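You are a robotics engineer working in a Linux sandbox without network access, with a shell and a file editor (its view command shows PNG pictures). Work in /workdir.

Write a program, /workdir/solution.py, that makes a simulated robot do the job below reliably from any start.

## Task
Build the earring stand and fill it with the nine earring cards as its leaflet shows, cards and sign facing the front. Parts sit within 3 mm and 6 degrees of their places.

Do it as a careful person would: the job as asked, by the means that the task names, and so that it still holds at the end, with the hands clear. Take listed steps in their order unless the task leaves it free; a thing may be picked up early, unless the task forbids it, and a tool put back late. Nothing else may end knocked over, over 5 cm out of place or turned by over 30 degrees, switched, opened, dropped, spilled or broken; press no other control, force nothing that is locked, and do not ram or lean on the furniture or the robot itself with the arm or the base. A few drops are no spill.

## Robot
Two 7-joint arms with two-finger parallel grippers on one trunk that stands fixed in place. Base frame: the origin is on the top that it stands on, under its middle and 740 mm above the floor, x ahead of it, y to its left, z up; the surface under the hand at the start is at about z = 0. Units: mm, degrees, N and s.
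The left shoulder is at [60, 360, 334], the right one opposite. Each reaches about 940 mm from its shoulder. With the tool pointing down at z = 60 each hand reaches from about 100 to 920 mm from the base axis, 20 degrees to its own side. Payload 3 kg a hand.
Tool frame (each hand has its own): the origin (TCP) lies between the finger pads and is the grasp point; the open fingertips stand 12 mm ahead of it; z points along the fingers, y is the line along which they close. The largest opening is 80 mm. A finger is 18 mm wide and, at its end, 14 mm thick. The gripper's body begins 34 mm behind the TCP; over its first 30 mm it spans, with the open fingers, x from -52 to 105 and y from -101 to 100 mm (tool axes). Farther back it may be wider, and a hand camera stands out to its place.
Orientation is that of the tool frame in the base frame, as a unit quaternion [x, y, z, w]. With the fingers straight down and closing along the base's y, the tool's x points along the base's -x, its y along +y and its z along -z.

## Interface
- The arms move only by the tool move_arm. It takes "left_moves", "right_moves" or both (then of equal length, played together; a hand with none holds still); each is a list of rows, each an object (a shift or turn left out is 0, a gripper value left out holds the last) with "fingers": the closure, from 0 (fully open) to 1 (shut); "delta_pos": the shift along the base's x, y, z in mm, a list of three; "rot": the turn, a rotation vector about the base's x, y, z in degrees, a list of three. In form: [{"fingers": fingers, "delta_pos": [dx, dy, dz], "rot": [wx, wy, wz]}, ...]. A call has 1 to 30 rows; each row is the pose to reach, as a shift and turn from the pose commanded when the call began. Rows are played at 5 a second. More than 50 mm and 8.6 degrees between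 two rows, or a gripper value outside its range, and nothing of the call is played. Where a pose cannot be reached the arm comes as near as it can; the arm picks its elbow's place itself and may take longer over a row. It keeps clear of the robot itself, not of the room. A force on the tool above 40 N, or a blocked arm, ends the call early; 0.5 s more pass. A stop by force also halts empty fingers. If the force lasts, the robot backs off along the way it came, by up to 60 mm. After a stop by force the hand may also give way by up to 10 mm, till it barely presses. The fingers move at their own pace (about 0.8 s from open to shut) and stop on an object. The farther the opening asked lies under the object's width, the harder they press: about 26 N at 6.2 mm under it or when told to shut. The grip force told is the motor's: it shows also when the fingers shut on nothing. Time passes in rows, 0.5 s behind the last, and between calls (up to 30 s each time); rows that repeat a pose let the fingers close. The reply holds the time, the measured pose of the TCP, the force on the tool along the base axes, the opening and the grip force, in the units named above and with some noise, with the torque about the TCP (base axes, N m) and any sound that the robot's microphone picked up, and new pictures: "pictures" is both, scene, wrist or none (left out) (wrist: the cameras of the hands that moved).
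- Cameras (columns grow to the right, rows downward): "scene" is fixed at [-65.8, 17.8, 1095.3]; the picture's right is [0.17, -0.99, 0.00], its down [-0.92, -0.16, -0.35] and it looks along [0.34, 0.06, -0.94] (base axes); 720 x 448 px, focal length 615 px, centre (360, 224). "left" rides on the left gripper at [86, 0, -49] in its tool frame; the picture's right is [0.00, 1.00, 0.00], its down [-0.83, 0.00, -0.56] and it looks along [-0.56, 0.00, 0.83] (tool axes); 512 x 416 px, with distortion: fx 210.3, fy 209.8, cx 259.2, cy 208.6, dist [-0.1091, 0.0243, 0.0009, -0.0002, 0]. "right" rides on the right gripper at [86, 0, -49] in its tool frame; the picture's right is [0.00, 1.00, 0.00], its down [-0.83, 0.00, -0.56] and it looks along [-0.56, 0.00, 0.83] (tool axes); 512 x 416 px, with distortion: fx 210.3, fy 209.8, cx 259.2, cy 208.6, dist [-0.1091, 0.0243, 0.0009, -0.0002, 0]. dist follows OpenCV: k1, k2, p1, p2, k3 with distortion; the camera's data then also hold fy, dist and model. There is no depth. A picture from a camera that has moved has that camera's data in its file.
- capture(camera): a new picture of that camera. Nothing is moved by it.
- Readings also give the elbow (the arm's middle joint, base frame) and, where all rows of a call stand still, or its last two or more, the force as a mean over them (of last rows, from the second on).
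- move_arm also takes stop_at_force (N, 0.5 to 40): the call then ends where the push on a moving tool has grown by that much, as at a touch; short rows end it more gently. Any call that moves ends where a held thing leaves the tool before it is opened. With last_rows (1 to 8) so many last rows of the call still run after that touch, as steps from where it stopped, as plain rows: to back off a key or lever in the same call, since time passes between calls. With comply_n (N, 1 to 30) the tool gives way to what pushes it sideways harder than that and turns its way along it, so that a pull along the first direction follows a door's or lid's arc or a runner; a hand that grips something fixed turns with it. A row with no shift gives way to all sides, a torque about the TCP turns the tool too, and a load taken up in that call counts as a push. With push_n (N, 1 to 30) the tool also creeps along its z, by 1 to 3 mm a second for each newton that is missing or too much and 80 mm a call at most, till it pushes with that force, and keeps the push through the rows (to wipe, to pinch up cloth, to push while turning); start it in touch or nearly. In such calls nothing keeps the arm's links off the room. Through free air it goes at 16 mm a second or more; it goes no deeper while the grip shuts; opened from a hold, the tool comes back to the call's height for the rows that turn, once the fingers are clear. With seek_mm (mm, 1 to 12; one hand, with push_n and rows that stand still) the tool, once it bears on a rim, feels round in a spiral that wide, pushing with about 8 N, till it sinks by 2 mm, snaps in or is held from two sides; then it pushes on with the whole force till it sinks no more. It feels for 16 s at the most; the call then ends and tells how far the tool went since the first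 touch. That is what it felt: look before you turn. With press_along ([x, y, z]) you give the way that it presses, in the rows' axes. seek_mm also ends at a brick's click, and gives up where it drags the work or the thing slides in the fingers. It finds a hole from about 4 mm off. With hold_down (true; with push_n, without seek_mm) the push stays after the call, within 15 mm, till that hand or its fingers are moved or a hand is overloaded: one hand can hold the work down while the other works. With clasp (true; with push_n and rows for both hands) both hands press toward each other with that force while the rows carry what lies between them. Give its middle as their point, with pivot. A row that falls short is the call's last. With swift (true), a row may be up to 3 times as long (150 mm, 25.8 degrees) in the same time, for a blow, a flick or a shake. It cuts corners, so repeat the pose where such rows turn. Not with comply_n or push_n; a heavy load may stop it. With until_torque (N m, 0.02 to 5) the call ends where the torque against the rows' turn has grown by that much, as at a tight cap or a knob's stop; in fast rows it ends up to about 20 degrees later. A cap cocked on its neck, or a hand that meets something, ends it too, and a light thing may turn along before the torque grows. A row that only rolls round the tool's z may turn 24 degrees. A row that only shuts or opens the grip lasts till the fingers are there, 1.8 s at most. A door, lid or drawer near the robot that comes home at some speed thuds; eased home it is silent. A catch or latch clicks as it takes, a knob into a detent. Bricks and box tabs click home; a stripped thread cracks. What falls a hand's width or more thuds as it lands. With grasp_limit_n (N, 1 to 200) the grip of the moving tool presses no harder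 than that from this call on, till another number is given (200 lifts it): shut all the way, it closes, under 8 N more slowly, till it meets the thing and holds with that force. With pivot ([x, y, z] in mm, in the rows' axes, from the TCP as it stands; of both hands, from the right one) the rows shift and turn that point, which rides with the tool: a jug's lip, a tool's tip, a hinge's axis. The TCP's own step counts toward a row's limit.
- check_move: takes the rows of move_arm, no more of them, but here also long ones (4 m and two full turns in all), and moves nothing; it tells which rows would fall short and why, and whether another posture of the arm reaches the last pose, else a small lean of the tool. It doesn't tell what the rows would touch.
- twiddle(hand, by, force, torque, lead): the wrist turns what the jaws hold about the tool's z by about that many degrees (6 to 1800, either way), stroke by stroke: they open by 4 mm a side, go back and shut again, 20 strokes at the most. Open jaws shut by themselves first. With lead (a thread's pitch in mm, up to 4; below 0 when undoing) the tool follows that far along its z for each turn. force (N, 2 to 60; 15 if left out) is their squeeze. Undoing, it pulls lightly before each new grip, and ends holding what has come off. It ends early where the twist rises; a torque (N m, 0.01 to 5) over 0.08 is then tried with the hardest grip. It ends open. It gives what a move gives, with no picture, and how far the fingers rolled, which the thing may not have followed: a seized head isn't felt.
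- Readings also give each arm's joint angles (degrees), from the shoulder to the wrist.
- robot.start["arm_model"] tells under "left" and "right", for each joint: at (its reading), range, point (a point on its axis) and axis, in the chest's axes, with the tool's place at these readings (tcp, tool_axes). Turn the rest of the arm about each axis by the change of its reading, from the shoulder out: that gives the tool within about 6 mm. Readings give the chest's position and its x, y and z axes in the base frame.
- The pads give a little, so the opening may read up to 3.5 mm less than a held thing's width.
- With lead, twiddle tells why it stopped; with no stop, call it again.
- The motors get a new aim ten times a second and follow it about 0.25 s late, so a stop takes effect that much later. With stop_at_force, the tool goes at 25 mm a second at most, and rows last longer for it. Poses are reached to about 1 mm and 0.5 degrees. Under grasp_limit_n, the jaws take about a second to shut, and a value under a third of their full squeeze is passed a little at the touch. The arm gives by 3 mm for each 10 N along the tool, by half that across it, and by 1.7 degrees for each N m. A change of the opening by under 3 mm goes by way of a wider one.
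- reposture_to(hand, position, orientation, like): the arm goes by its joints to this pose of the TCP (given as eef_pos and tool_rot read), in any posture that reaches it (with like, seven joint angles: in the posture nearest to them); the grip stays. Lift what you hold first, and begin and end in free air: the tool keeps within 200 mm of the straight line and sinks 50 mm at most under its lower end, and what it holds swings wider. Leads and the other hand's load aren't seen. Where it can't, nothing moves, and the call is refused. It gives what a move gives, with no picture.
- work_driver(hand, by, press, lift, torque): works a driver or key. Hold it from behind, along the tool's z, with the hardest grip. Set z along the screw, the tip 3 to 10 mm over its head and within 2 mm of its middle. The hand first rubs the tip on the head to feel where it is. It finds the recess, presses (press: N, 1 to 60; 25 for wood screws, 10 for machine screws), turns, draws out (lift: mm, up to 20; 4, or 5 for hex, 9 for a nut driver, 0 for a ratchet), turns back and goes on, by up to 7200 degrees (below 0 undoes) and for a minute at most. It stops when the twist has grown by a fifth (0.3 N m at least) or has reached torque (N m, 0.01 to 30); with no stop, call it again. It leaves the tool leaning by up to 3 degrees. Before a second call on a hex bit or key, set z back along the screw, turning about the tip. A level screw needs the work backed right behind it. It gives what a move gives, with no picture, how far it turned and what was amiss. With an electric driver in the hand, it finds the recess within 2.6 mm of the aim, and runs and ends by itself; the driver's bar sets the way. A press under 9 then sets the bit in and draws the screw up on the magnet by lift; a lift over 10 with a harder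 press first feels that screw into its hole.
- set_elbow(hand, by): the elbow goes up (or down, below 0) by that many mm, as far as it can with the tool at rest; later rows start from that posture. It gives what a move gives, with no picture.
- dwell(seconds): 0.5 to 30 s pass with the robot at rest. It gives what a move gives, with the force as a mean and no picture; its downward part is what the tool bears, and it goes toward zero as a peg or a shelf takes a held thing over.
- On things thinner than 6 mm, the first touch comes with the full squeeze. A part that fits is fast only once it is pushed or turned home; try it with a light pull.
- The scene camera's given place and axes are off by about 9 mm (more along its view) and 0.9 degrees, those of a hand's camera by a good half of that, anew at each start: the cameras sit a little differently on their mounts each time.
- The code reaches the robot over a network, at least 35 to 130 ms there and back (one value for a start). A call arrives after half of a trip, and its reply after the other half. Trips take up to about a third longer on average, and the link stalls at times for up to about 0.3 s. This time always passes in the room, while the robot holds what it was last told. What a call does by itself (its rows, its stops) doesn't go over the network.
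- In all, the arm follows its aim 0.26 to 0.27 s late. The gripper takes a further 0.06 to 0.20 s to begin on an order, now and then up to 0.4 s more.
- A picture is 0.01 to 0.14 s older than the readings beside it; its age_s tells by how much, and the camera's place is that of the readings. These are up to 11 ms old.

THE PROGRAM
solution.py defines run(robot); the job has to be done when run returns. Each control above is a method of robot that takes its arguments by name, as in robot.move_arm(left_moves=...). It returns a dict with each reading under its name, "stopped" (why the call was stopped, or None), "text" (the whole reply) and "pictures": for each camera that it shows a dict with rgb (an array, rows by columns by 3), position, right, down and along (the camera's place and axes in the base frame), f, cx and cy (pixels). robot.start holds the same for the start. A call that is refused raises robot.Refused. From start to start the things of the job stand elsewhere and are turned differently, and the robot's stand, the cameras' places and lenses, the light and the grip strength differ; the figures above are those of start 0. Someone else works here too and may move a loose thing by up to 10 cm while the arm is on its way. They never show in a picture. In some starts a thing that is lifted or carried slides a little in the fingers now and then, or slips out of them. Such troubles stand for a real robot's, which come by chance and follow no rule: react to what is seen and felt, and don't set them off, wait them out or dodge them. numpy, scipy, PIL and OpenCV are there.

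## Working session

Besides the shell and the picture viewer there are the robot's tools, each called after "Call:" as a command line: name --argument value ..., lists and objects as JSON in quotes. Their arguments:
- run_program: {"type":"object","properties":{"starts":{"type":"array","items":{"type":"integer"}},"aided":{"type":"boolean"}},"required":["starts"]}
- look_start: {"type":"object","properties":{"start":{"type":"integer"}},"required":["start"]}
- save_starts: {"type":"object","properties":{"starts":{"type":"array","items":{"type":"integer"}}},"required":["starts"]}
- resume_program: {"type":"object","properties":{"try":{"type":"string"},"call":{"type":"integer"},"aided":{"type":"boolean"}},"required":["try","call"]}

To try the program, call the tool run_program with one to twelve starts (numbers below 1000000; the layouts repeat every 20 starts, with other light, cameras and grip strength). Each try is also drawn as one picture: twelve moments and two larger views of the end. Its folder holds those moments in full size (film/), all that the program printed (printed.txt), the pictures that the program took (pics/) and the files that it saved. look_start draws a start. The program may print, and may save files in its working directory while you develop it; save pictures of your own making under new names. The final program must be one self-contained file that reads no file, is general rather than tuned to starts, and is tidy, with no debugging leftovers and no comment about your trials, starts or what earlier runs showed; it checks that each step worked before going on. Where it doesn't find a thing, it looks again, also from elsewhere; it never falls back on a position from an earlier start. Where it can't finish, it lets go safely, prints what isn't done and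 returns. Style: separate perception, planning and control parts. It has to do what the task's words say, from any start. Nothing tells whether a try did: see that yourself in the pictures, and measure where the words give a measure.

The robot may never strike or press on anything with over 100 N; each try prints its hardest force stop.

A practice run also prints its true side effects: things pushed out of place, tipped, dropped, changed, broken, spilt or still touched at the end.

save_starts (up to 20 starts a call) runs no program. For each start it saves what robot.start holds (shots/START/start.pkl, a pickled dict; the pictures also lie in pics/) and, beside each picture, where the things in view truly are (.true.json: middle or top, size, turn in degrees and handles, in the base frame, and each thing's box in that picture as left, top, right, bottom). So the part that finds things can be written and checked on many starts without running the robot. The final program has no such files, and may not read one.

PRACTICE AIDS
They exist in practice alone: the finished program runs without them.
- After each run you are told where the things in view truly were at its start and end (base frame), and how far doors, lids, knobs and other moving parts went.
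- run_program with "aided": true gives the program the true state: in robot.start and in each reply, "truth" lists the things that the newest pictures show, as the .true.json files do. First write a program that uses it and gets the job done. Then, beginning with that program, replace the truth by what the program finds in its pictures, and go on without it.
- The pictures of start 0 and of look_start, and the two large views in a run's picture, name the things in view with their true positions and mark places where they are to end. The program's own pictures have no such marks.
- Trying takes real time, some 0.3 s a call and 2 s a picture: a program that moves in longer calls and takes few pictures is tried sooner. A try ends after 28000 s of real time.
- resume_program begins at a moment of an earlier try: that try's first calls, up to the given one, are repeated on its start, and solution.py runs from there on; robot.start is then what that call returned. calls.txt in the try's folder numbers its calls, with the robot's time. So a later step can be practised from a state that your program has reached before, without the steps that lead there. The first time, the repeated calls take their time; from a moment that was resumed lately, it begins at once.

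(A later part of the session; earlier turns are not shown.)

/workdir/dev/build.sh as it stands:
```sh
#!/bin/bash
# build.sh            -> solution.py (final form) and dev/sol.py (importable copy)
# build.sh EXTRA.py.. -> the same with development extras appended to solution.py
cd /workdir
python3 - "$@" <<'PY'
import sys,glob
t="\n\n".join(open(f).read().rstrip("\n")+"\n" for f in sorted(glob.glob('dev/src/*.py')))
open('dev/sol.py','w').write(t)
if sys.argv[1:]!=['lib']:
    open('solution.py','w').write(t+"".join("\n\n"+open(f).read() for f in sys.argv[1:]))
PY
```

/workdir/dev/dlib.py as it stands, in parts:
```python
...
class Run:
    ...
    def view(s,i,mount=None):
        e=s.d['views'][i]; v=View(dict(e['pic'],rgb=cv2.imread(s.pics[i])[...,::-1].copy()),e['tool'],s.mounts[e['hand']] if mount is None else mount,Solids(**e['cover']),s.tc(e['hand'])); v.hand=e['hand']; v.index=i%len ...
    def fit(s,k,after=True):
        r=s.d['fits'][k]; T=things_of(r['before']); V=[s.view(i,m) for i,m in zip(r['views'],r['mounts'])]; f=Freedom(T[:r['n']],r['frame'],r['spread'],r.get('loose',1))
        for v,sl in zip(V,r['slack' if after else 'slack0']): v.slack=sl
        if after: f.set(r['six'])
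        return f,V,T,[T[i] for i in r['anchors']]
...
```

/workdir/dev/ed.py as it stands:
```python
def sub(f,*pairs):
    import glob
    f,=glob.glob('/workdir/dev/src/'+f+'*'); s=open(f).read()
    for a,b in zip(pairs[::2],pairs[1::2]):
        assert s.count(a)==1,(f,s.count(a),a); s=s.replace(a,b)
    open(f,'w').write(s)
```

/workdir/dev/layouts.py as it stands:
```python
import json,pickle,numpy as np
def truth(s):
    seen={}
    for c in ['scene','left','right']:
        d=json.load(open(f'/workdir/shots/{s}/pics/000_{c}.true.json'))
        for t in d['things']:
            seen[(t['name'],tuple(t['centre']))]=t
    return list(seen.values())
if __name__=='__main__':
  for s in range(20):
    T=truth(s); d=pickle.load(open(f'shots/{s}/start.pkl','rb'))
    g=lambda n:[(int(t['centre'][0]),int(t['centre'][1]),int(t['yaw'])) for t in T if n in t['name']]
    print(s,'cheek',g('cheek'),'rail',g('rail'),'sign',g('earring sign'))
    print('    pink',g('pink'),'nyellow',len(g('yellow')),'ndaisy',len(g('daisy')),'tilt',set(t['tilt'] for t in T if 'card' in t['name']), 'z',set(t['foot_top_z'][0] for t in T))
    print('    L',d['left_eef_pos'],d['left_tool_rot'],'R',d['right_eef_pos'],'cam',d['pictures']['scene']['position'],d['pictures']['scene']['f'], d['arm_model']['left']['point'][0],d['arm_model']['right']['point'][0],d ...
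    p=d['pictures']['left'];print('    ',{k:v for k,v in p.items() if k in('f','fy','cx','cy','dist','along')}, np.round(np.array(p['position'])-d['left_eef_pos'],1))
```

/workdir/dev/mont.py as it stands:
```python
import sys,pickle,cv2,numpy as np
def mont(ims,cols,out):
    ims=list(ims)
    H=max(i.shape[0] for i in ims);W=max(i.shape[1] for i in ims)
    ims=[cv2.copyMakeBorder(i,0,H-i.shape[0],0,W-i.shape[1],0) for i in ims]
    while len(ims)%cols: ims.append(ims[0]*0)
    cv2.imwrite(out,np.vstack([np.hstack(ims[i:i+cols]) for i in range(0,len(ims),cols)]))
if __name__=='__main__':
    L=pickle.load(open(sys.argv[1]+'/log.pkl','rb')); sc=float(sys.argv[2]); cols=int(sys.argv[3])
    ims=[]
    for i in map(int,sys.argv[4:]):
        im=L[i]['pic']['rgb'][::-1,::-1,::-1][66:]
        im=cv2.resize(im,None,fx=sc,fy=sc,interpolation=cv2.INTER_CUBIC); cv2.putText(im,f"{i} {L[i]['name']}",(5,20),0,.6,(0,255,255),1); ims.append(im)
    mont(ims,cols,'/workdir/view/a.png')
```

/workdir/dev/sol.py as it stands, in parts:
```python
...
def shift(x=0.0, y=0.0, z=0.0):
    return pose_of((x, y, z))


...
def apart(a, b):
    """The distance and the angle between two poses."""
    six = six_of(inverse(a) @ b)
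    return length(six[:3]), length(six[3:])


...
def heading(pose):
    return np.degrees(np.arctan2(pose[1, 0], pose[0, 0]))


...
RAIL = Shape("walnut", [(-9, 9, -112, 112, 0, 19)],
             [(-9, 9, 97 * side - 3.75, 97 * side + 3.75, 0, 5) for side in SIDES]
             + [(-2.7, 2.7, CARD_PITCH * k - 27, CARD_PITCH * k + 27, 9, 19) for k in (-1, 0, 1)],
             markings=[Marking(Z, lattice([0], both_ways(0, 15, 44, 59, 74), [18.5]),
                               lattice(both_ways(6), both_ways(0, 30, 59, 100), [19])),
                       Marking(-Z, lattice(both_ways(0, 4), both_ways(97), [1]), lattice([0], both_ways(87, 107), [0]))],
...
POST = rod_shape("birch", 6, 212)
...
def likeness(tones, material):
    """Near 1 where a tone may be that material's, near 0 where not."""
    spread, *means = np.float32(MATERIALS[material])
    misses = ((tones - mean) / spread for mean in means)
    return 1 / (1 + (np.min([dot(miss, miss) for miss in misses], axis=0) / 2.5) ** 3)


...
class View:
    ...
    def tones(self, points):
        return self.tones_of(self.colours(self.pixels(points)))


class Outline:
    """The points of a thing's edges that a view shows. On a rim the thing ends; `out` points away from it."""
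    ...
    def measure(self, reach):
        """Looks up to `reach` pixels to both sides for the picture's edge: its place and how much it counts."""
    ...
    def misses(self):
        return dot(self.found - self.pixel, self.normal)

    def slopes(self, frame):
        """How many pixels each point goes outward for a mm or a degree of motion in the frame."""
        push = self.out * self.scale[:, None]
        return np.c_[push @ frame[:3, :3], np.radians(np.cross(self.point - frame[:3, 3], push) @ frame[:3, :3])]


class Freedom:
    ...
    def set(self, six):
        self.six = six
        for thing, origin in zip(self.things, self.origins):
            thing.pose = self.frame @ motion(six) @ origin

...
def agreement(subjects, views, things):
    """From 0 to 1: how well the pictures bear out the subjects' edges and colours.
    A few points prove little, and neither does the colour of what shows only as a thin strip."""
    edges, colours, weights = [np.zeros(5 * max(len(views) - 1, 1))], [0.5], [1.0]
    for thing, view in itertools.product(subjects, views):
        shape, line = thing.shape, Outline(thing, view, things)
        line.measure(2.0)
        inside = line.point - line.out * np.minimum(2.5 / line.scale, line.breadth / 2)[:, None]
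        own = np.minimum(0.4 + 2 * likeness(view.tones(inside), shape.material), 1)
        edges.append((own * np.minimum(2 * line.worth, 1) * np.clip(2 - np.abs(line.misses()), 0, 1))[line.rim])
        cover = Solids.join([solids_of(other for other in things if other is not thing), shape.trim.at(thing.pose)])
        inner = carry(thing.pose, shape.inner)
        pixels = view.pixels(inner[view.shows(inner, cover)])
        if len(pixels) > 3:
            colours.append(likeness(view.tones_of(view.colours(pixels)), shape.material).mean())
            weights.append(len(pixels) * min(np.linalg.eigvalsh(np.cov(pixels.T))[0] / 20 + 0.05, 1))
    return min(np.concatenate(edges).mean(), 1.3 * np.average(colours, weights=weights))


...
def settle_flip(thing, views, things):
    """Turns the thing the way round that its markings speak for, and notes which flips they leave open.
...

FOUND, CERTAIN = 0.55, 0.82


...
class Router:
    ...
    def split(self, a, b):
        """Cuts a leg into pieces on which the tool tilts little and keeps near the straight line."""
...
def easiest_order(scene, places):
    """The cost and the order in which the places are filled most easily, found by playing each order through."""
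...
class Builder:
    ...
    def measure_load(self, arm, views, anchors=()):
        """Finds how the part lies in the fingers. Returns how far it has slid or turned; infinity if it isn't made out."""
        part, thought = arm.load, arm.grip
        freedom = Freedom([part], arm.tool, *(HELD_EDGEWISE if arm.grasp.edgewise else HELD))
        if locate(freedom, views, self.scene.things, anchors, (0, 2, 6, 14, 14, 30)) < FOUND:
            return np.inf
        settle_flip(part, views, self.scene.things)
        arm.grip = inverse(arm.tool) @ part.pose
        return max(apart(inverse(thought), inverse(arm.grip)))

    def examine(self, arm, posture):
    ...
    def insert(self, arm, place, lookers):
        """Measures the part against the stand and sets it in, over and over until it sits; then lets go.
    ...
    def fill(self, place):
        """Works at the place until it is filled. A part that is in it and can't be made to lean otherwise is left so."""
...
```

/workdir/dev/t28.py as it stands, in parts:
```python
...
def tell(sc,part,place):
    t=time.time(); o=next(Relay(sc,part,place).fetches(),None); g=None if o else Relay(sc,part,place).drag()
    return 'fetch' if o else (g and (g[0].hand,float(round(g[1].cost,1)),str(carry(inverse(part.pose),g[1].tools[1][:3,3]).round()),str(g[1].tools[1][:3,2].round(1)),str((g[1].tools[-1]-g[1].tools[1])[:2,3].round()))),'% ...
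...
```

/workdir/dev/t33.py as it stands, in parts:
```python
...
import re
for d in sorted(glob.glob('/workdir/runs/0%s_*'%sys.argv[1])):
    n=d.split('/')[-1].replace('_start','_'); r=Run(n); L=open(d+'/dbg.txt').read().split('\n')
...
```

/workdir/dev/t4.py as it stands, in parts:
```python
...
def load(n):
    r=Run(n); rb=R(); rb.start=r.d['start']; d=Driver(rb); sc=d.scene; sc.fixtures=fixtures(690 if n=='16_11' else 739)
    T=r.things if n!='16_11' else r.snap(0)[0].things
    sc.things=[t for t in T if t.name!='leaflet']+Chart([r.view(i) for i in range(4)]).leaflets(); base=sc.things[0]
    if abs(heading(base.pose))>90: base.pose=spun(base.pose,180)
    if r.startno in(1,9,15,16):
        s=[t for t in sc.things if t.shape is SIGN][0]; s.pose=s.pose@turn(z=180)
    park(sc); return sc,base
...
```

```bash
cd /workdir && dev/py - <<'E'
import sys; sys.path.insert(0,'dev')
from ed import sub
sub('21','''    def slopes(self, frame):
''','''    def matches(self):
        """From 0 to 1 for each point: whether the picture has an edge right there, with the thing's colour inside it."""
        self.measure(2.0)
        inside = self.point - self.out * np.minimum(2.5 / self.scale, self.breadth / 2)[:, None]
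        own = np.minimum(0.4 + 2 * likeness(self.view.tones(inside), self.thing.shape.material), 1)
        return own * np.minimum(2 * self.worth, 1) * np.clip(2 - np.abs(self.misses()), 0, 1)

    def slopes(self, frame):
''','''        line.measure(2.0)
        inside = line.point - line.out * np.minimum(2.5 / line.scale, line.breadth / 2)[:, None]
        own = np.minimum(0.4 + 2 * likeness(view.tones(inside), shape.material), 1)
        edges.append((own * np.minimum(2 * line.worth, 1) * np.clip(2 - np.abs(line.misses()), 0, 1))[line.rim])
''','''        edges.append(line.matches()[line.rim])
''')
E
dev/build.sh lib; cat > dev/t41.py <<'E'
# scan of held slender parts along their length
from dlib import *
def ends(p,V,T,ax):
    s=0
    for v in V:
        l=Outline(p,v,T); s+=np.sum((l.matches()-0.5)*l.rim*(l.local[2]@ax)**2)
    return s
kind=sys.argv[1]; G=[]
for d in sorted(sum((glob.glob('/workdir/runs/0%s_*'%a) for a in sys.argv[2:]),[])):
    n=d.split('/')[-1].replace('_start','_'); r=Run(n)
    for k,rec in enumerate(r.d['fits']):
        if rec['before'][0][0]!=kind or rec['spread'][1]!=0.2: continue
        f,V,T,A=r.fit(k); p=f.things[0]; start=p.pose; ax=np.eye(3)[p.shape.size.argmax()]; D=np.arange(-24,24.1,1); S=[]; t=time.time(); E=[]
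        for x in D: p.pose=start@shift(*x*ax); S.append(agreement([p],V,T)); E.append(ends(p,V,T,ax))
        S=np.array(S); E=np.array(E); far=np.abs(D)>2; j=np.argmax(np.where(far,E,-99)); G.append(E[j]-E[24])
        if G[-1]>0: print(n,k,'now %.2f %.1f best %.2f %.1f at %.1f'%(S[24],E[24],S[j],E[j],D[j]),flush=True)
print(len(G),np.percentile(G,[5,25,50,75,90]))
E
dev/py dev/t41.py post 45 42 37 | tail -40;  dev/py dev/t41.py rail 45 42 37 | tail -30
```

```text
037_75 176 now 0.92 0.7 best 0.90 1.0 at -6.0
045_100 148 now 0.78 -5.1 best 0.91 1.8 at -19.0
045_100 150 now 0.78 -5.0 best 0.92 1.6 at -19.0
045_100 152 now 0.85 -2.2 best 0.90 2.0 at -12.0
045_100 153 now 0.87 -1.6 best 0.94 3.0 at -11.0
045_100 155 now 0.80 -2.5 best 0.87 1.8 at -12.0
045_100 157 now 0.81 -2.5 best 0.88 1.8 at -12.0
045_100 159 now 0.81 -2.4 best 0.87 1.8 at -12.0
045_100 161 now 0.81 -2.7 best 0.89 1.8 at -11.0
045_100 163 now 0.81 -2.1 best 0.89 1.9 at -12.0
045_100 165 now 0.83 -2.1 best 0.91 1.8 at -10.0
045_100 166 now 0.83 -2.8 best 0.93 3.2 at -10.0
80 [-9.   -6.94 -4.11 -1.63  4.2 ]
037_71 58 now 0.68 0.1 best 0.61 0.3 at 5.0
037_73 71 now 0.75 -0.8 best 0.72 0.2 at 3.0
037_74 59 now 0.87 -0.0 best 0.76 0.4 at 6.0
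042_89 75 now 0.80 3.6 best 0.76 7.4 at -6.0
042_90 59 now 0.74 -0.0 best 0.67 0.1 at -7.0
042_94 60 now 0.77 0.8 best 0.73 0.9 at 5.0
045_101 68 now 0.82 0.2 best 0.78 0.8 at 5.0
045_105 67 now 0.73 -1.2 best 0.69 0.1 at -4.0
125 [-16.4  -10.37  -5.38  -1.44  -0.54]
```

```bash
cd /workdir && dev/py - <<'E'
import sys; sys.path.insert(0,'dev')
from ed import sub
sub('21','''FOUND, CERTAIN = 0.55, 0.82
''','''def settle_ends(thing, views, things):
    """Slides a slender thing along itself to where the pictures show its ends, which its long edges can't tell."""
    start, axis = thing.pose, np.eye(3)[thing.shape.size.argmax()]

    def evidence(distance):
        thing.pose = start @ shift(*distance * axis)
        outlines = [Outline(thing, view, things) for view in views]
        ends = sum(np.sum((line.matches() - 0.5) * line.rim * (line.local[2] @ axis) ** 2) for line in outlines)
        return ends + 50 * agreement([thing], views, things) - 4 * (distance != 0)

    best = max(range(-26, 27), key=evidence)
    thing.pose = start @ shift(*best * axis)


FOUND, CERTAIN = 0.55, 0.82
''')
sub('51','''            return np.inf
        settle_flip(part, views, self.scene.things)
''','''            return np.inf
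        if part.shape in (POST, RAIL):
            settle_ends(part, views, self.scene.things)
        settle_flip(part, views, self.scene.things)
''')
E
cat dev/src/50_survey.py; cat /tmp/a.txt /tmp/b.txt | grep -v "\[\]"; cat /tmp/a.txt /tmp/b.txt | wc -l
```

```text
# ======================================================================================================
# The job
# ======================================================================================================

# Until the table has been seen, the arms keep out of where the tallest parts and the leaflets could be.
UNSEEN = Solids.boxes([(190, 900, -1000, 1000, 0, 225), (550, 900, -1000, 1000, 0, 285)])
KIT = {BASE: 1, HOLDER: 1, RACK: 1, RAIL: 3, SIGN: 1}
WIDER = (0, 1, 3, 8, 8)
OVERVIEW = 410, (560, 170)
ALL_ROUND = ((0, 85), (50, 50), (-50, 50), (180, 55))


class Survey:
    """Finds the kit, the leaflets and how the cameras sit on the hands, and finds things again that have moved."""

    def __init__(self, driver):
        self.driver, self.scene, self.views, self.vouched = driver, driver.scene, [], None
        self.mounts = [arm.mount for arm in self.scene.arms.values()]
        self.other_angles = itertools.cycle(((0, 0), (40, -8), (-40, -15)))

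    def take(self, sights_of):
        """Each arm in turn takes the pictures that sights_of(arm) wishes for."""
        views = []
        for arm in sorted(self.scene.arms.values(), key=lambda arm: -length(arm.joints - PARKED)):
            self.driver.make_way_for(arm)
            views += [self.driver.clear_look(arm) for sight in sights_of(arm) if self.driver.aim_camera(arm, [sight])]
        self.views += views
        return views

    def overview(self, x, ys):
        return self.take(lambda arm: [Sight((x, y * arm.side, 0), 0, 90, 440, swing=10, roll_cost=2) for y in ys])

    def circle(self, base, wishes):
        def sights(arm):
            ahead = base.middle - arm.chain.shoulder
            azimuth = np.degrees(np.arctan2(ahead[1], ahead[0]))
            return [Sight(carry(base.pose, BASE.corners[1::2] + 2 * Z), azimuth + swung, dip, distance, 20, roll, 4)
                    for swung, dip, distance, roll in wishes]
        return self.take(sights)

    def missing(self, shape):
        return KIT[shape] - sum(thing.shape is shape for thing in self.scene.things)

    def find_all(self, shapes):
        """Finds the things of these shapes, looking from further places while one is missing."""
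        builders = {BASE: base_at, HOLDER: holder_at, RACK: lambda pose: rack_at(pose, self.views),
                    RAIL: lambda pose: [Thing("rail", RAIL, pose)], SIGN: lambda pose: [Thing("sign", SIGN, pose)]}
        for x, ys in ((0, ()), (300, (700, 370, 40)), (520, (650, 330, 10))):
            if ys:
                self.overview(x, ys)
            chart = Chart(self.views)
            for shape in shapes:
                spots = chart.spots(shape)
                for _ in range(self.missing(shape)):
                    yaws = (0, 180) if shape is HOLDER else (0,)
                    self.scene.things += find(builders[shape], spots, self.views, self.scene.things, yaws)
            if not any(map(self.missing, shapes)):
                return
        raise Trouble("a part of the kit was not found")

    def looks_at(self, point, distance, directions, subjects):
        """Yields a picture of the point from each direction (azimuth and dip), by the hand that gets there best."""
        for direction in directions:
            sight = Sight(point, *direction, distance)
            costs = {arm: cost_of(next(viewpoints(self.scene, arm, sight, subjects, [PARKED]), [np.inf])) + 9 * bool(arm.load)
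                     for arm in self.scene.arms.values()}
            for arm in sorted(costs, key=costs.get):
                self.driver.make_way_for(arm)
                if self.driver.aim_camera(arm, [sight], subjects):
                    yield self.driver.clear_look(arm)
                    break

    def is_in_place(self, thing, views):
        """Finds the thing's group again. Tells whether that took no further pictures and it is where it was.
        If further pictures show it where it was after all, they vouch for it the next time."""
        group, before = self.scene.group(thing), thing.pose
        vouched, self.vouched = self.vouched is thing, None
        freedom = Freedom(group, shift(*group[0].middle[:2]), on_table(3, 1.5))
        if locate(freedom, views, self.scene.things, widenings=WIDER) > FOUND or vouched:
            return max(apart(before, thing.pose)) < 5
        self.find_moved(thing)
        self.vouched = thing if max(apart(before, thing.pose)) < 5 else None
        return False

    def find_moved(self, thing):
        """Finds the group of a thing that has been moved on the table."""
        group = self.scene.group(thing)
        carrier, others = group[0], [other for other in self.scene.things if other not in group]
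        attitude = turn(z=-heading(carrier.pose)) @ shift(*-carrier.pose[:3, 3]) @ carrier.pose

        def build(pose):
            return [replace(member, pose=pose @ inverse(carrier.pose) @ member.pose) for member in group]

        views = []
        for view in self.looks_at(carrier.middle, 350, ALL_ROUND, self.scene.things):
            views.append(view)
            chart = Chart(views, carrier.middle[:2] - 280, carrier.middle[:2] + 280)
            spots = (min(spot, spun(spot, 180), key=lambda pose: apart(pose, carrier.pose)[1])
                     for spot in chart.spots(carrier.shape, attitude))
            found = find(build, spots, views, others)
            if found:
                for member, copy in zip(group, found):
                    member.pose = copy.pose
                return
        if carrier.shape not in HANDLING:
            raise Trouble(f"the {carrier.name} is not to be found")
        self.find_fallen(thing)

    def find_fallen(self, part, guesses=()):
        """Finds a part that may lie or lean anyhow. A pose is believed once pictures from nearby bear it out."""
        things, views, before = self.scene.things, [], part.pose
        others = [thing for thing in things if thing is not part]
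        for distance in (240, 420):
            views += self.looks_at(part.middle, distance, np.add(ALL_ROUND, next(self.other_angles)), things)
            chart = Chart(views, part.middle[:2] - 1.2 * distance, part.middle[:2] + 1.2 * distance)
            poses = itertools.chain([part.pose, *guesses], likely_poses(part, chart, others, self.scene.fixtures))
            for part.pose in views and best_fits(part, poses, views, things)[:3]:
                near = list(self.looks_at(part.middle, 130 + part.shape.size.max() / 3, ALL_ROUND[:3], [part]))
                if locate(anyhow(part), near + views[-4:], things, widenings=(0, 1)) > FOUND:
                    part.carrier = part.carrier if length(part.middle - carry(before, part.shape.middle)) < 10 else None
                    part.pose = rolled_level(part.pose) if part.shape is POST else part.pose
                    part.open_flips = part.shape.flips
                    settle_flip(part, near + views, things)
                    return
            part.pose = before
        raise Trouble(f"the {part.name} is not to be found")

    def look_over(self, without):
        """Finds all the loose things of the kit again but one."""
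        views = self.overview(*OVERVIEW)
        for thing in self.scene.things:
            if not thing.carrier and thing is not without and thing.shape is not LEAFLET:
                self.is_in_place(thing, best_views(views, thing.corners))

    def read_sign(self, sign):
        """Looks at the sign's sides until it is clear which one is lettered."""
        directions = [(heading(sign.pose) + azimuth, 45) for azimuth in (0, 180, 35, 145)]
        views, sign.open_flips = [], [turn(z=180)]
        for view in self.looks_at(carry(sign.pose, SIGN.inner[:12]), 190, directions, [sign]):
            if self.is_in_place(sign, [view]):
                views.append(view)
                settle_flip(sign, views, self.scene.things)
            if not sign.open_flips:
                return

    def run(self):
        scene = self.scene
        first = [self.driver.view_in(self.driver.robot.start, arm) for arm in scene.arms.values()]
        scene.fixtures = Solids.join([fixtures(Chart(first).far_edge() - 15), UNSEEN])
        self.overview(*OVERVIEW)
        self.find_all([BASE])
        base = scene.things[0]
        self.circle(base, ((0, 80, 340, 90), (0, 75, 340, 270), (0, 65, 420, 0)))
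        for _ in range(2):
            calibrate(base, self.views, self.mounts)
        chart = Chart(self.views)
        scene.things += chart.leaflets()
        self.find_all([HOLDER, RACK, RAIL, SIGN])
        known = Solids.join([solids_of(scene.things), *(Solids.balls(arm.chain.foot()) for arm in scene.arms.values())])
        scene.fixtures = Solids.join([fixtures(chart.far_edge() - 5), chart.clutter(known)])
        self.circle(base, ((-40, 45, 200, 180), (0, 75, 170, 90), (40, 45, 200, 180)))
        calibrate(base, self.views, self.mounts)
        self.read_sign(next(thing for thing in scene.things if thing.shape is SIGN))
        return base
14
```

```bash
cd /workdir && cat dev/src/22_find.py; sed -n 1,40p dev/src/00_geometry.py
```

```text
def on_table(shift_by, turn_by):
    """The spread of a thing that stays flat on the table."""
    return np.array([shift_by, shift_by, 0, 0, 0, turn_by], float)


def best_views(views, points, count=3):
    """Those views that show the points largest."""
    sizes = [view.shows(points, Solids.boxes([])).mean() / length(view.pose[:3, 3] - points.mean(0)) for view in views]
    return [views[k] for k in np.argsort(sizes)[::-1][:count] if sizes[k] > 0]


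def mean_under(layer, mask):
    """For each cell the layer's mean under the mask, laid with its middle on that cell."""
    return cv2.filter2D(layer, -1, np.float32(mask / mask.sum()), borderType=cv2.BORDER_CONSTANT)


CLUTTER_HEIGHT = 38.0


class Chart:
    """A stretch of the table as seen from straight above, put together from several views."""
    CELL = 3.0

    def __init__(self, views, low=(60, -1000), high=(820, 1000)):
        self.views = views
        self.grid = np.stack(np.meshgrid(*map(np.arange, low, high, [self.CELL] * 2), [0.0], indexing="ij"), -1)[:, :, 0]

    def layer(self, materials, height, cover=Solids.boxes([]), unseen=0.0):
        """For each cell at that height: how much it looks like one of the materials."""
        points = (self.grid + height * Z).astype(np.float32)
        coarse = points[2::4, 2::4]
        total, weights = 1e-6 * unseen, 1e-6
        for view in self.views:
            rays = view.pose[:3, 3] - coarse
            shown = view.shows(coarse.reshape(-1, 3), cover).reshape(coarse.shape[:2])
            weight = cv2.resize(shown * unit(rays)[..., 2] ** 4 * 300 / length(rays), points.shape[1::-1])
            tones = view.tones(points)
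            total = total + weight * np.max([likeness(tones, material) for material in materials], axis=0)
            weights = weights + weight
        return (total / weights).astype(np.float32)

    def peaks(self, score, yaws, reach, spacing, least):
        """Yields the frames at which a pattern fits, the best first. score(cells) rates the pattern at each cell,
        given the places of the cells round it in the pattern's axes."""
        count = int(reach / self.CELL)
        cells = np.moveaxis(np.mgrid[-count:count + 1, -count:count + 1], 0, -1) * self.CELL
        scores, best = np.zeros((2, *self.grid.shape[:2]))
        for yaw in yaws:
            rating = score(cells @ turn(z=yaw)[:2, :2])
            best[rating > scores] = yaw
            scores = np.maximum(scores, rating)
        while scores.max() > least:
            cell = np.unravel_index(scores.argmax(), scores.shape)
            frame = shift(*self.grid[cell]) @ turn(z=best[cell])
            yield frame
            scores[(np.abs(carry(inverse(frame), self.grid))[..., :2] < spacing).all(-1)] = 0

    def spots(self, shape, attitude=None, floor=0.0):
        """Yields the poses at which the shape may lie in that attitude, the likeliest first."""
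        centred = (shift() if attitude is None else attitude) @ shift(*-shape.middle)
        half = np.abs(carry(centred, shape.corners)).max(0)
        layer = self.layer([shape.material] + ["black"] * (shape is RACK), floor + half[2])
        gap = 3 + 0.5 * half[2]

        def score(cells):
            outside = (np.abs(cells) - half[:2]).max(-1)
            return mean_under(layer, outside < 1) - mean_under(layer, (outside > gap) & (outside < gap + 12))

        for frame in self.peaks(score, range(-90, 90, 4), length(half[:2]) + gap + 15, half[:2] + 12, 0.15):
            yield frame @ shift(z=floor + half[2]) @ centred

    def leaflets(self):
        """White boards that lean back from a straight foot on the table."""
        white, table = self.layer(["white"], 0), self.layer(["table"], 0)
        half, limit = LEAFLET.high[1] - 12, self.far_edge() - 90

        def score(cells):
            along = np.abs(cells[..., 1]) < half
            board, before = along & (np.abs(cells[..., 0] - 20) < 20), along & (np.abs(cells[..., 0] + 12) < 12)
            return (mean_under(white, board) * (1 - mean_under(table, board)) * (1 - mean_under(white, before))
                    * (mean_under(table, before) > 0.45) * (self.grid[..., 0] < limit))

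        return [Thing("leaflet", LEAFLET, frame @ turn(y=LEAFLET_LEAN))
                for frame in self.peaks(score, range(-24, 25, 2), half + 20, (200, 2 * half), 0.4)]

    def clutter(self, known):
        """Low boxes over the small things on the table that are none of the known ones."""
        table = self.layer(["table"], CLUTTER_HEIGHT / 2, known.grown(14), unseen=1.0)
        _, _, blobs, _ = cv2.connectedComponentsWithStats(cv2.medianBlur(np.uint8(table < 0.3), 3))
        corners = [(self.grid[i, j], self.grid[i + rows - 1, j + columns - 1])
                   for j, i, columns, rows, area in blobs[1:] if area > 12 and max(rows, columns) < 60]
        return Solids.boxes([(a[0] - 4, b[0] + 4, a[1] - 4, b[1] + 4, 0, CLUTTER_HEIGHT) for a, b in corners
                             if known.distances([(a + b) / 2]).min() > 30])

    def far_edge(self):
        """How far ahead the table reaches."""
        table = cv2.medianBlur(np.uint8(self.layer(["table"], 0) > 0.4), 7)
        return np.percentile((table * self.grid[..., 0]).max(0)[table.any(0)], 92)


def base_at(pose):
    return [Thing("base", BASE, pose)]


def holder_at(pose):
    block = Thing("parts block", HOLDER, pose)
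    return ([block] + [Thing("cheek", CHEEK, pose @ shift(-24, 22 * side, 6), block) for side in SIDES]
            + [Thing("post", POST, pose @ shift(76, 22 * side, 6), block) for side in SIDES])


def rack_at(pose, views):
    """The card block and its cards, each of the kind that its colour tells."""
    group = [Thing("card block", RACK, pose)]
    for row, column in itertools.product((-1, 0, 1), repeat=2):
        slot = pose @ shift(45 * row, CARD_PITCH * column, 5)
        group.append(Thing("card", CARDS["hoop"], slot @ CARD_AT_REST, group[0]))
    for card in group[1:]:
        points = carry(card.pose, card.shape.inner)
        cover = solids_of(other for other in group if other is not card)
        votes = dict.fromkeys(CARDS, 0.0)
        for view in views:
            tones = view.tones(points[view.shows(points, cover)])
            facing = abs(dot(unit(view.pose[:3, 3] - card.middle), card.pose[:3, 0]))
            for kind, shape in CARDS.items():
                votes[kind] += facing ** 2 * likeness(tones, shape.material).sum()
        kind = max(votes, key=votes.get)
        card.name, card.shape = f"{kind} card", CARDS[kind]
    return group


def overlaps(thing, things):
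    others = solids_of(other for other in things if other is not thing)
    return thing.shape.solids.at(thing.pose).gaps(others, 1).min(initial=0) < -4


def find(build, spots, views, things, yaws=(0,), most=6):
    """Builds a group of things at each spot in turn. Returns the first that the pictures bear out, or []."""
    for spot in itertools.islice(spots, most):
        results = []
        for yaw in yaws:
            frame = shift(*spot[:2, 3]) @ turn(z=heading(spot))
            group = build(spun(spot, yaw))
            near = best_views(views, carry(group[0].pose, group[0].shape.inner))
            if near:
                results.append((locate(Freedom(group, frame, on_table(8, 5)), near, things + group, widenings=(1, 1)), group))
        agreed, group = max(results, key=lambda result: result[0], default=(0, []))
        if agreed > CERTAIN or agreed > FOUND and not overlaps(group[0], things):
            return group
    return []


def calibrate(base, views, mounts):
    """Finds how the cameras sit on the hands, and where the base is, from views of the base."""
    agreeing = []
    for view in best_views(views, carry(base.pose, BASE.inner), len(views)):
        seen = replace(base)
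        freedom = Freedom([seen], seen.pose, (9, 9, 7, 0.4, 0.4, 1.5))
        if locate(freedom, [view], []) > 0.6 and freedom.doubt() < 6:
            view.slack = view.slack @ inverse(view.pose) @ base.pose @ inverse(seen.pose) @ view.pose
            agreeing.append(view)
        else:
            view.slack = shift()
    refine([Freedom([base], base.pose, on_table(20, 5))], agreeing, [], mounts=mounts)
    base.open_flips = BASE.flips
    settle_flip(base, agreeing, [])


def traces(chart, material, things, fixed):
    """A function that rates rows of points: how well all the chart's views show the material there, rather than
    what lies behind, and how near the chart's middle they are. A view in which a point is hidden has no say."""
    backdrops = [("table", Solids.boxes([])), (None, fixed)]
    for thing in things:
        shape = thing.shape
        backdrops += [(None if shape is LEAFLET else shape.material, shape.solids.at(thing.pose).grown(1)),
                      (None, Solids.join([shape.trim, shape.hollows]).at(thing.pose).grown(1.2))]
    cells, layers = chart.grid.reshape(-1, 3) + 0.1 * Z, []
    for view in chart.views:
        eye, tones = view.pose[:3, 3], view.tones(chart.grid).reshape(-1, 3)
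        shares = np.array([solids.free_shares(eye, cells) for _, solids in backdrops])
        likenesses = {other: likeness(tones, other) for other in MATERIALS}
        usual = np.choose(shares.argmin(0), [likenesses.get(other, 1.0) for other, _ in backdrops])
        say = view.shows(cells, Solids.boxes([])) * (likenesses[material] * (1 - 0.75 * usual) - 0.2)
        layers.append((eye, np.float32(np.c_[say, eye[2] * (1 - shares.min(0))]).reshape(*chart.grid.shape[:2], 2)))

    def seen_from(eye, layer, points):
        shadows = eye + (points - eye) * eye[2] / np.maximum(eye[2] - points[..., 2:], 1)
        seen = cv2.remap(layer, np.float32((shadows - cells[0])[..., 1::-1] / chart.CELL), None, cv2.INTER_LINEAR)
        return seen[..., 0] * (points[..., 2] > seen[..., 1] - 2)

    def rating(points):
        astray = length(points - cells.mean(0)) / length(cells[0] - cells.mean(0))
        return np.mean([seen_from(eye, layer, points) for eye, layer in layers], axis=0) - 0.6 * astray ** 2

    return rating


def likely_poses(part, chart, things, fixed, climbers=60, trials=50):
    """Yields poses at which a part may have come to rest, the likeliest first. They are drawn at random round
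    the points with the most traces, most of them with one face down, and bettered in ever smaller steps."""
    shape, rating, random = part.shape, traces(chart, part.shape.material, things, fixed), np.random.default_rng(0)
    skin = shape.edges.point - shape.edges.normals.sum(1) * np.minimum(shape.size / 2, 2.5)
    probes = np.r_[random.choice(skin, 30), shape.inner[:18]] - shape.middle
    middles = random.choice(chart.grid.reshape(-1, 3), (300, 300)) + random.exponential(40, (300, 300, 1)) * Z
    middles = random.choice(middles.reshape(-1, 3)[np.argsort(-rating(middles).ravel())[:100]], (climbers, trials))
    turns = (Rotation.from_rotvec(random.uniform(0, 7, (climbers * trials, 1)) * Z)
             * Rotation.create_group("O")[random.integers(24, size=climbers * trials)])
    for step in np.geomspace(24, 1.5, 20):
        points = probes @ turns.as_matrix().transpose(0, 2, 1) + middles.reshape(-1, 1, 3)
        score = rating(points).mean(1).reshape(climbers, trials)
        best = (np.arange(climbers) * trials + score.argmax(1))[np.argsort(-score.max(1))]
        noise = random.normal(0, step, (climbers, trials, 6)) * np.linspace(0, 1.3, trials)[:, None]
        middles = middles.reshape(-1, 1, 3)[best] + noise[..., :3] / 2
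        turns = Rotation.from_rotvec(noise[..., 3:].reshape(-1, 3), degrees=True) * turns[np.repeat(best, trials)]
    for middle, rotation in zip(middles[:, 0], turns[::trials].as_matrix()):
        yield pose_of(middle, rotation) @ shift(*-shape.middle)


def anyhow(part):
    """The freedom of a fallen part: it is least well known along its length, and in its turn about that."""
    size = part.shape.size
    turns = 250 / (size.sum() - size)
    return Freedom([part], part.pose @ shift(*part.shape.middle), np.r_[2 + size / 15, 1 + turns])


def rolled_level(pose):
    """The pose turned about its own z until its y is level."""
    return pose @ turn(z=np.degrees(np.arctan2(pose[2, 1], pose[2, 0])))


def fits_near(part, pose, views, things):
    """Yields (agreement, pose) for the good fits of the part near that pose and near its look-alikes.
    Only a part that stands on edge may reach into another thing, which then has a slot there."""
    part.pose = pose
    for flip in (shift(), *part.shape.near_flips):
        part.pose = part.pose @ flip
        agreed = locate(anyhow(part), views, things, widenings=(0, 1, 2))
        if agreed < FOUND:
            return
        on_edge = abs(part.pose[2, part.shape.size.argmin()]) < 0.3
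        if part.corners[:, 2].min() > -4 and (on_edge or not overlaps(part, things)):
            yield agreed, part.pose


def best_fits(part, poses, views, things, most=5):
    """Fits the part at each of the poses that differ. Returns the poses of the good fits, the best first."""
    fits, tried, before, shape = [], [], part.pose, part.shape
    for pose in poses:
        twins = (other @ flip for other in tried for flip in (shift(), *shape.flips))
        if all(length(carry(pose - twin, shape.corners)).max() > 15 for twin in twins):
            tried.append(pose)
            fits = sorted([*fits, *fits_near(part, pose, views, things)], key=lambda fit: -fit[0])
            if len(tried) == most or fits and fits[0][0] > 0.85:
                break
    part.pose = before
    return [pose for _, pose in fits]
"""Builds the earring stand and fills it with its nine cards, as the leaflet shows.

The file has five parts: geometry, the shapes of the kit and of the robot, perception, planning and control.
The job at the end ties them together. Lengths are in mm, angles in degrees, poses are 4 x 4 matrices.
"""
import contextlib
import functools
import heapq
import itertools
from dataclasses import dataclass, field, replace

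import cv2
import numpy as np
from scipy.spatial.transform import Rotation

HANDS = ("left", "right")
OTHER = {"left": "right", "right": "left"}
SIDES = (1, -1)
X, Y, Z = np.eye(3)


class Trouble(Exception):
    """A step did not work out."""


class Knock(Trouble):
    """A hand or its load met something where nothing should be."""


# ======================================================================================================
# Geometry
# ======================================================================================================

def pose_of(position, rotation=None):
    pose = np.eye(4)
    pose[:3, 3] = position
    if rotation is not None:
        pose[:3, :3] = rotation
    return pose
```

```bash
cd /workdir; pgrep -af t40 | cut -c1-80; sed -n 40,95p dev/src/00_geometry.py; cat dev/src/10_shapes.py dev/src/20_views.py
```

```text
def shift(x=0.0, y=0.0, z=0.0):
    return pose_of((x, y, z))


def turn(x=0.0, y=0.0, z=0.0):
    return pose_of((0, 0, 0), cv2.Rodrigues(np.radians([float(x), y, z]))[0])


def motion(six):
    """The pose for a shift and a rotation vector."""
    return shift(*six[:3]) @ turn(*six[3:])


def six_of(pose):
    return np.r_[pose[:3, 3], Rotation.from_matrix(pose[:3, :3]).as_rotvec(degrees=True)]


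def inverse(pose):
    return np.linalg.inv(pose)


def carry(pose, points):
    return np.asarray(points) @ pose[:3, :3].T + pose[:3, 3]


def apart(a, b):
    """The distance and the angle between two poses."""
    six = six_of(inverse(a) @ b)
    return length(six[:3]), length(six[3:])


def between(a, b, share):
    """The pose at that share of the straight way from a to b."""
    return a @ motion(six_of(inverse(a) @ b) * share)


def spun(pose, degrees):
    """The pose turned about the upright through its origin."""
    return pose_of(pose[:3, 3], turn(z=degrees)[:3, :3] @ pose[:3, :3])


def turn_about(point, x=0.0, y=0.0, z=0.0):
    return shift(*point) @ turn(x, y, z) @ inverse(shift(*point))


def lattice(xs, ys, zs):
    return np.array(list(itertools.product(xs, ys, zs)), float)


def both_ways(*values):
    return sorted({side * value for value in values for side in SIDES})


def heading(pose):
# ======================================================================================================
# Shapes. A part's origin is the middle of its foot; on the finished stand its x points to the back.
# ======================================================================================================

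@dataclass
class Edges:
    """Points on convex edges, each with the edge's direction and the normals and widths of its two faces."""
    point: np.ndarray
    along: np.ndarray
    normals: np.ndarray
    widths: np.ndarray


def box_edges(span, sign):
    """The edges of a box (sign 1), or of a hollow (sign -1) that opens in any of its faces."""
    span, axes = np.reshape(span, (3, 2)).astype(float), np.eye(3)
    size = span[:, 1] - span[:, 0]
    for k, end_i, end_j in itertools.product(range(3), (0, 1), (0, 1)):
        i, j = (k + 1) % 3, (k + 2) % 3
        first, second = axes[i] * (2 * end_i - 1), axes[j] * (2 * end_j - 1)
        faces = ([((first, second), (size[j], size[i]))] if sign > 0 else
                 [((first, -second), (6.0, size[i])), ((-first, second), (size[j], 6.0))])
        count = int(2.2 * np.sqrt(max(size[k] - 4, 0)))
        for place in span[k, 0] + 1.5 + (size[k] - 3) * (np.arange(count) + 0.5) / max(count, 1):
            point = axes[k] * place + axes[i] * span[i, end_i] + axes[j] * span[j, end_j]
            yield from ((point, axes[k], normals, widths) for normals, widths in faces)


def radial(degrees):
    return turn(z=degrees)[:3, 0]


def hole_edges(middle, radius):
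    for angle in range(0, 360, 24):
        yield middle + radius * radial(angle), radial(angle + 90), (Z, -radial(angle)), (6.0, 12.0)


def rod_edges(radius, height):
    for angle in range(0, 360, 15):
        out = radial(angle)
        for z in np.linspace(3, height - 3, 30):
            yield radius * out + z * Z, Z, (radial(angle - 7.5), radial(angle + 7.5)), (45.0, 45.0)
        for z, normal in ((0.0, -Z), (height, Z)):
            yield (radius - 0.7) * out + z * Z, radial(angle + 90), (normal, out), (2 * radius, height)


@dataclass
class Marking:
    """Points on one face (holes, earrings, lettering) that differ in colour from the plain points near them.
    The bolder the marking, the greater a difference is asked of it."""
    normal: np.ndarray
    points: np.ndarray
    plain: np.ndarray
    boldness: float = 1.0


HALF_TURNS = ((180, 0, 0), (0, 180, 0), (0, 0, 180))


class Shape:
    """A kind of thing: boxes, less hollows, of one material. Its flips are the turns about its middle
    that leave its outline as it is, so that only its markings tell them apart; its near flips change the outline
    but little. Its trim has other colours."""

    def __init__(self, material, boxes, hollows=(), edges=(), markings=(), flips=(), near_flips=(), trim=()):
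        self.material, self.markings = material, markings
        self.core, self.hollows, self.trim = map(Solids.boxes, (boxes, hollows, trim))
        self.solids = Solids.join([self.core, self.trim])
        spans = np.reshape(boxes, (-1, 3, 2))
        self.low, self.high = spans[..., 0].min(0), spans[..., 1].max(0)
        self.middle, self.size = (self.low + self.high) / 2, self.high - self.low
        self.corners = lattice(*zip(self.low, self.high))
        self.flips, self.near_flips = ([turn_about(self.middle, *flip) for flip in kind] for kind in (flips, near_flips))
        rows = [row for span in boxes for row in box_edges(span, 1)]
        rows += [row for span in hollows for row in box_edges(span, -1)]
        self.edges = Edges(*map(np.array, zip(*self.convex(rows), *edges)))
        inner = np.random.default_rng(0).uniform(0.1, 0.9, (200, 3)) * (self.high - self.low) + self.low
        self.inner = inner[self.holds(inner) & (self.trim.distances(inner) > 2).all(1)][:100]

    def holds(self, points):
        return ((self.core.distances(points) <= 0).any(1)) & ~(self.hollows.distances(points) <= 0).any(1)

    def convex(self, rows):
        point, _, normals, _ = map(np.array, zip(*rows))
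        full = [self.holds(point + 0.1 * (a * normals[:, 0] + b * normals[:, 1])) for a in (-1, 1) for b in (-1, 1)]
        return itertools.compress(rows, full[0] & ~np.any(full[1:], axis=0))


def rod_shape(material, radius, height):
    shape = Shape(material, [(-radius, radius, -radius, radius, 0, height)])
    shape.edges = Edges(*map(np.array, zip(*rod_edges(radius, height))))
    shape.core = Solids.boxes([])
    return shape


def card_shape(material, earrings, boldness):
    front = Marking(-X, earrings, lattice([-1], both_ways(6, 20), (13, 53)), boldness)
    return Shape(material, [(-0.75, 0.75, -25, 25, 0, 66)], markings=[front], flips=HALF_TURNS, near_flips=[(90, 0, 0)],
                 trim=[(-4.5, 0, -20, 20, 19, 49)])


STEPS = ((-47, 52), (0, 86), (47, 120))
CARD_PITCH = 59
CARD_AT_REST = shift(0.4) @ turn(y=-4.5)

BASE = Shape("walnut", [(-85, 85, -115, 115, 0, 26)],
             [(-59.2, 42.2, 97 * side - 3.45, 97 * side + 3.45, 6, 26) for side in SIDES],
             [row for side in SIDES for row in hole_edges((70, 60 * side, 26), 6.3)],
             [Marking(Z, lattice((68, 72), both_ways(60), [26]), lattice([70], both_ways(45, 75), [26])),
              Marking(Z, lattice((-54, -48), both_ways(97), [26]), lattice([-51], both_ways(87, 107), [26]))],
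             flips=[(0, 0, 180)])
CHEEK = Shape("birch", [(-50, 50, -3, 3, 0, 20), (-63.5, -24.7, -3, 3, 20, 52), (-24.7, 22.3, -3, 3, 20, 86),
                        (22.3, 63.5, -3, 3, 20, 120)], [(x - 9.5, x + 9.5, -3, 3, z - 8, z) for x, z in STEPS],
              near_flips=[(-127.3, 0, 127.3)])
RAIL = Shape("walnut", [(-9, 9, -112, 112, 0, 19)],
             [(-9, 9, 97 * side - 3.75, 97 * side + 3.75, 0, 5) for side in SIDES]
             + [(-2.7, 2.7, CARD_PITCH * k - 27, CARD_PITCH * k + 27, 9, 19) for k in (-1, 0, 1)],
             markings=[Marking(Z, lattice([0], both_ways(0, 15, 44, 59, 74), [18.5]),
                               lattice(both_ways(6), both_ways(0, 30, 59, 100), [19])),
                       Marking(-Z, lattice(both_ways(0, 4), both_ways(97), [1]), lattice([0], both_ways(87, 107), [0]))],
             flips=[(0, roll, 0) for roll in (90, 180, 270)])
POST = rod_shape("birch", 6, 212)
SIGN = Shape("birch", [(-11, 11, -80, 80, 0, 36)],
             markings=[Marking(-X, lattice([-11], range(-66, 67, 12), (9, 27)), lattice([-11], both_ways(77), (2, 10, 18, 26, 34))),
                       *(Marking(-Z, *(lattice(both_ways(2), both_ways(y), [0]) + 60 * side * Y for y in (2, 10)))
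                         for side in SIDES)],
             flips=HALF_TURNS, near_flips=[(0, 90, 0)], trim=[(-11.1, -11, -74, 74, 3, 33)])
PENDANTS, STUDS = lattice([-2], both_ways(6, 7, 16, 17), (23, 25)), lattice([-3], both_ways(11, 12), range(44, 48))
CARDS = {"hoop": card_shape("black", PENDANTS, 5.5), "drop": card_shape("kraft", PENDANTS, 2.0),
         "daisy": card_shape("white", np.r_[PENDANTS + Z, STUDS], 1.0)}
HOLDER = Shape("grey", [(-95, 95, -40, 40, 0, 26)], trim=[(-75, 82, y - 4, y + 4, 25.9, 26) for y in both_ways(22)])
RACK = Shape("grey", [(-61.5, 61.5, -94.3, 94.3, 0, 17)], trim=[(x - 3, x + 3, -86, 86, 16.9, 17) for x in both_ways(0, 45)])
LEAFLET = Shape("white", [(-2, 150, -227, 227, 0, 315)])
LEAFLET_LEAN = 28

HAND = Solids.boxes([(-20, 20, -95, 95, -45, -35), (-24, 24, -102, 102, -82, -45), (-33, 33, -102, 102, -125, -82),
                     (-53, -20, -19, 19, -82, -45)])
CAMERA = Solids.boxes([(72, 111, -22, 22, -84, -46), (25, 80, -12, 12, -101, -68)])
FINGERTIP, FINGER_FLANK = 12.0, 9.0
WIDEST = 80.0


def fixtures(wall):
    """The table, the camera's mast, the wall ahead, and the bounds that the arms keep to on the right and behind."""
    return Solids.boxes([(-500, 1500, -2000, 2000, -100, 0), (-80, 55, -55, 55, 0, 1200), (wall, 1500, -2000, 2000, 0, 2000),
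                         (-500, 1500, -1500, -835, 0, 2000), (-1500, -330, -2000, 2000, 0, 2000),
                         (-1500, -10, -2000, 2000, 0, 230)])


def finger_solids(opening, tip=FINGERTIP):
    spans = ((0, 14, -7, tip), (6, 21, -15, -7), (12, 27, -36, -15))
    return Solids.boxes([(-10, 10, side * (opening / 2 + inner), side * (opening / 2 + outer), back, front)
                         for side in SIDES for inner, outer, back, front in spans])


def hand_solids(opening, tip=FINGERTIP):
    return Solids.join([HAND, CAMERA, finger_solids(opening, tip)])


@dataclass(eq=False)
class Thing:
    """Something in the room. `carrier` is the block or the base that it stands in, and moves with.
    `open_flips` are those of its shape's flips that no picture has ruled out yet."""
    name: str
    shape: Shape
    pose: np.ndarray
    carrier: "Thing" = None
    open_flips: list = ()

    @property
    def middle(self):
        return carry(self.pose, self.shape.middle)

    @property
    def corners(self):
        return carry(self.pose, self.shape.corners)


def solids_of(things):
    return Solids.join(thing.shape.solids.at(thing.pose) for thing in things)
# ======================================================================================================
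# Perception
# ======================================================================================================

GIVEN_MOUNT = shift(86, 0, -49.3) @ turn(z=90) @ turn(x=-34.23)

# A tone is a colour told against the table's, in logarithms: lightness, warmth and greenness.
# Each material has a spread, and its tones from full light to deep shade.
TO_TONE = np.array([[1 / 3, 1 / 3, 1 / 3], [1, 0, -1], [-0.5, 1, -0.5]], np.float32)
MATERIALS = {
    "table": ((0.22, 0.06, 0.03), (-0.05, 0.01, 0.0), (-0.45, 0.03, 0.0)),
    "walnut": ((0.30, 0.11, 0.028), (-0.65, 0.61, -0.036), (-1.20, 0.74, -0.03), (-1.35, 0.52, -0.035)),
    "birch": ((0.30, 0.11, 0.028), (-0.10, 0.64, 0.04), (-0.58, 0.58, 0.032), (-0.95, 0.73, 0.03)),
    "grey": ((0.30, 0.07, 0.035), (-0.72, 0.19, -0.015), (-1.28, 0.19, -0.02)),
    "black": ((0.30, 0.10, 0.045), (-1.12, 0.23, -0.02), (-1.50, 0.23, -0.02), (-1.90, 0.28, -0.02)),
    "kraft": ((0.30, 0.13, 0.032), (0.0, 0.70, 0.04), (-0.45, 0.71, 0.04), (-1.05, 0.73, 0.035)),
    "white": ((0.30, 0.08, 0.03), (0.05, 0.28, 0.0), (-0.52, 0.29, 0.0), (-0.70, 0.41, 0.0)),
}


def likeness(tones, material):
    """Near 1 where a tone may be that material's, near 0 where not."""
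    spread, *means = np.float32(MATERIALS[material])
    misses = ((tones - mean) / spread for mean in means)
    return 1 / (1 + (np.min([dot(miss, miss) for miss in misses], axis=0) / 2.5) ** 3)


def contrast(tones, others):
    """From 0 to 1: how clearly the tones differ from the others."""
    return np.minimum(length((tones - others) * np.float32((2.0, 3.5, 6.0))), 1)


def table_colour_in(picture):
    """The logarithm of the table's colour. The table is the bluest thing in the room."""
    logs = np.log(picture["rgb"][::4, ::4].reshape(-1, 3) + np.float32(10))
    blueness = logs[:, 2] - logs[:, 0]
    return np.median(logs[blueness > np.percentile(blueness, 97) - 0.07], axis=0)


@dataclass(eq=False)
class View:
    """A picture of a hand camera. All views of one camera share its mount, which is refined in place;
    `slack` takes up what is left of this view's pose error, and `cover` is the robot as it stood.
    `table_colour` is given as that camera usually shows it, and is then adapted to the picture's exposure."""
    picture: dict
    tool: np.ndarray
    mount: np.ndarray
    cover: Solids
    table_colour: np.ndarray
    slack: np.ndarray = field(default_factory=shift)

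    def __post_init__(self):
        lighter = np.mean(table_colour_in(self.picture) - self.table_colour)
        self.table_colour = self.table_colour + np.clip(lighter / 2, -0.15, 0.3)

    @property
    def pose(self):
        return self.tool @ self.mount @ self.slack

    def pixels(self, points):
        """Where the points show; far outside the picture if they lie outside the lens's field."""
        lens = self.picture
        local = carry(inverse(self.pose).astype(points.dtype), points)
        depth = np.maximum(local[..., 2], 1e-3)
        x, y = np.clip(local[..., 0] / depth, -3, 3), np.clip(local[..., 1] / depth, -3, 3)
        k1, k2, p1, p2, k3 = map(float, lens["dist"])
        r = x * x + y * y
        gain = 1 + r * (k1 + r * (k2 + r * k3))
        u = (x * gain + 2 * p1 * x * y + p2 * (r + 2 * x * x)) * lens["f"] + lens["cx"] - 0.5
        v = (y * gain + 2 * p2 * x * y + p1 * (r + 2 * y * y)) * lens["fy"] + lens["cy"] - 0.5
        return np.stack([np.where(r < 4, u, -999), v], -1)

    def frames(self, pixels, border=6):
        rows, columns = self.picture["rgb"].shape[:2]
        return np.all((pixels > border) & (pixels < (columns - 1 - border, rows - 1 - border)), axis=-1)

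    def shows(self, points, cover):
        """Which points lie in the picture and are hidden neither by the robot nor by the cover."""
        shown = self.frames(self.pixels(points))
        shown[shown] = ~Solids.join([self.cover.grown(2.5), cover]).hide(self.pose[:3, 3], points[shown])
        return shown

    def colours(self, pixels, method=cv2.INTER_LINEAR):
        if not pixels.size:
            return np.zeros(pixels.shape[:-1] + (3,), np.float32)
        grid = pixels.reshape(len(pixels), -1, 2).astype(np.float32)
        colours = cv2.remap(self.picture["rgb"].astype(np.float32), grid, None, method, borderMode=cv2.BORDER_REPLICATE)
        return np.maximum(colours, 0).reshape(pixels.shape[:-1] + (3,))

    def tones_of(self, colours):
        return (np.log(colours + 10) - self.table_colour) @ TO_TONE.T

    def tones(self, points):
        return self.tones_of(self.colours(self.pixels(points)))
```

```bash
cd /workdir && dev/py - <<'E'
import sys; sys.path.insert(0,'dev')
from ed import sub
sub('51','''            for place in easiest_order(self.scene, step)[1]:
                self.fill(place)
''','''            while empty := [place for place in step if not place.part]:
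                self.fill(easiest_order(self.scene, empty)[1][0])
''')
E
cat > dev/t42.py <<'E'
# which things were moved by someone else, by how much
from dlib import *
for d in sorted(sum((glob.glob('/workdir/runs/0%s_*'%a) for a in sys.argv[1:]),[])):
    try: D=pickle.load(open(d+'/dbg.pkl','rb'))
    except Exception: continue
    S=D.get('snaps',[]); held=set()
    for a,b in zip(S,S[1:]):
        held|={x['load'] for s in(a,b) for x in s['arms'].values()}
        for i,(t,u) in enumerate(zip(a['things'],b['things'])):
            if i not in held and a['carriers'][i] is None and apart(t[2],u[2])[0]>8 and abs(t[2][2,3]-u[2][2,3])<2:
                print(d[-12:],t[0],t[2][:2,3].round(),(u[2]-t[2])[:2,3].round(),round(heading(u[2])-heading(t[2])),a['place'])
E
dev/py dev/t42.py 24 27 29 32 37 42 45; cat /tmp/a.txt /tmp/b.txt | grep -v "\[\]"
```

```text
/027_start45 rail [ 382. -356.] [-54. -16.] 0 top rail
/027_start46 rail [ 269. -342.] [-26.  -7.] -6 bottom rail
/027_start46 rail [ 242. -349.] [ 2. -8.] -5 bottom rail
/029_start52 drop card [255. 676.] [  1. -22.] 0 left card on the bottom rail
/029_start53 rail [ 360. -484.] [-55.  37.] 0 middle rail
/032_start67 rail [ 309. -391.] [54.  2.] 0 top rail
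/032_start67 rail [ 363. -389.] [37.  7.] 0 top rail
/037_start71 rail [ 495. -153.] [-52.   4.] 0 middle rail
/037_start76 rail [ 316. -254.] [-17. -92.] 1 top rail
/037_start77 rail [ 359. -385.] [71. 62.] 3 top rail
/042_start89 rail [ 355. -398.] [-55.  -7.] -1 top rail
/042_start97 parts block [ 376. -159.] [ 5. -8.] -4 middle card on the middle rail
/042_start98 rail [ 363. -346.] [ 70. -19.] 0 bottom rail
045_start103 rail [ 312. -333.] [ 88. -11.] 0 middle rail
045_start104 rail [ 355. -396.] [-47. -14.] 2 bottom rail
```

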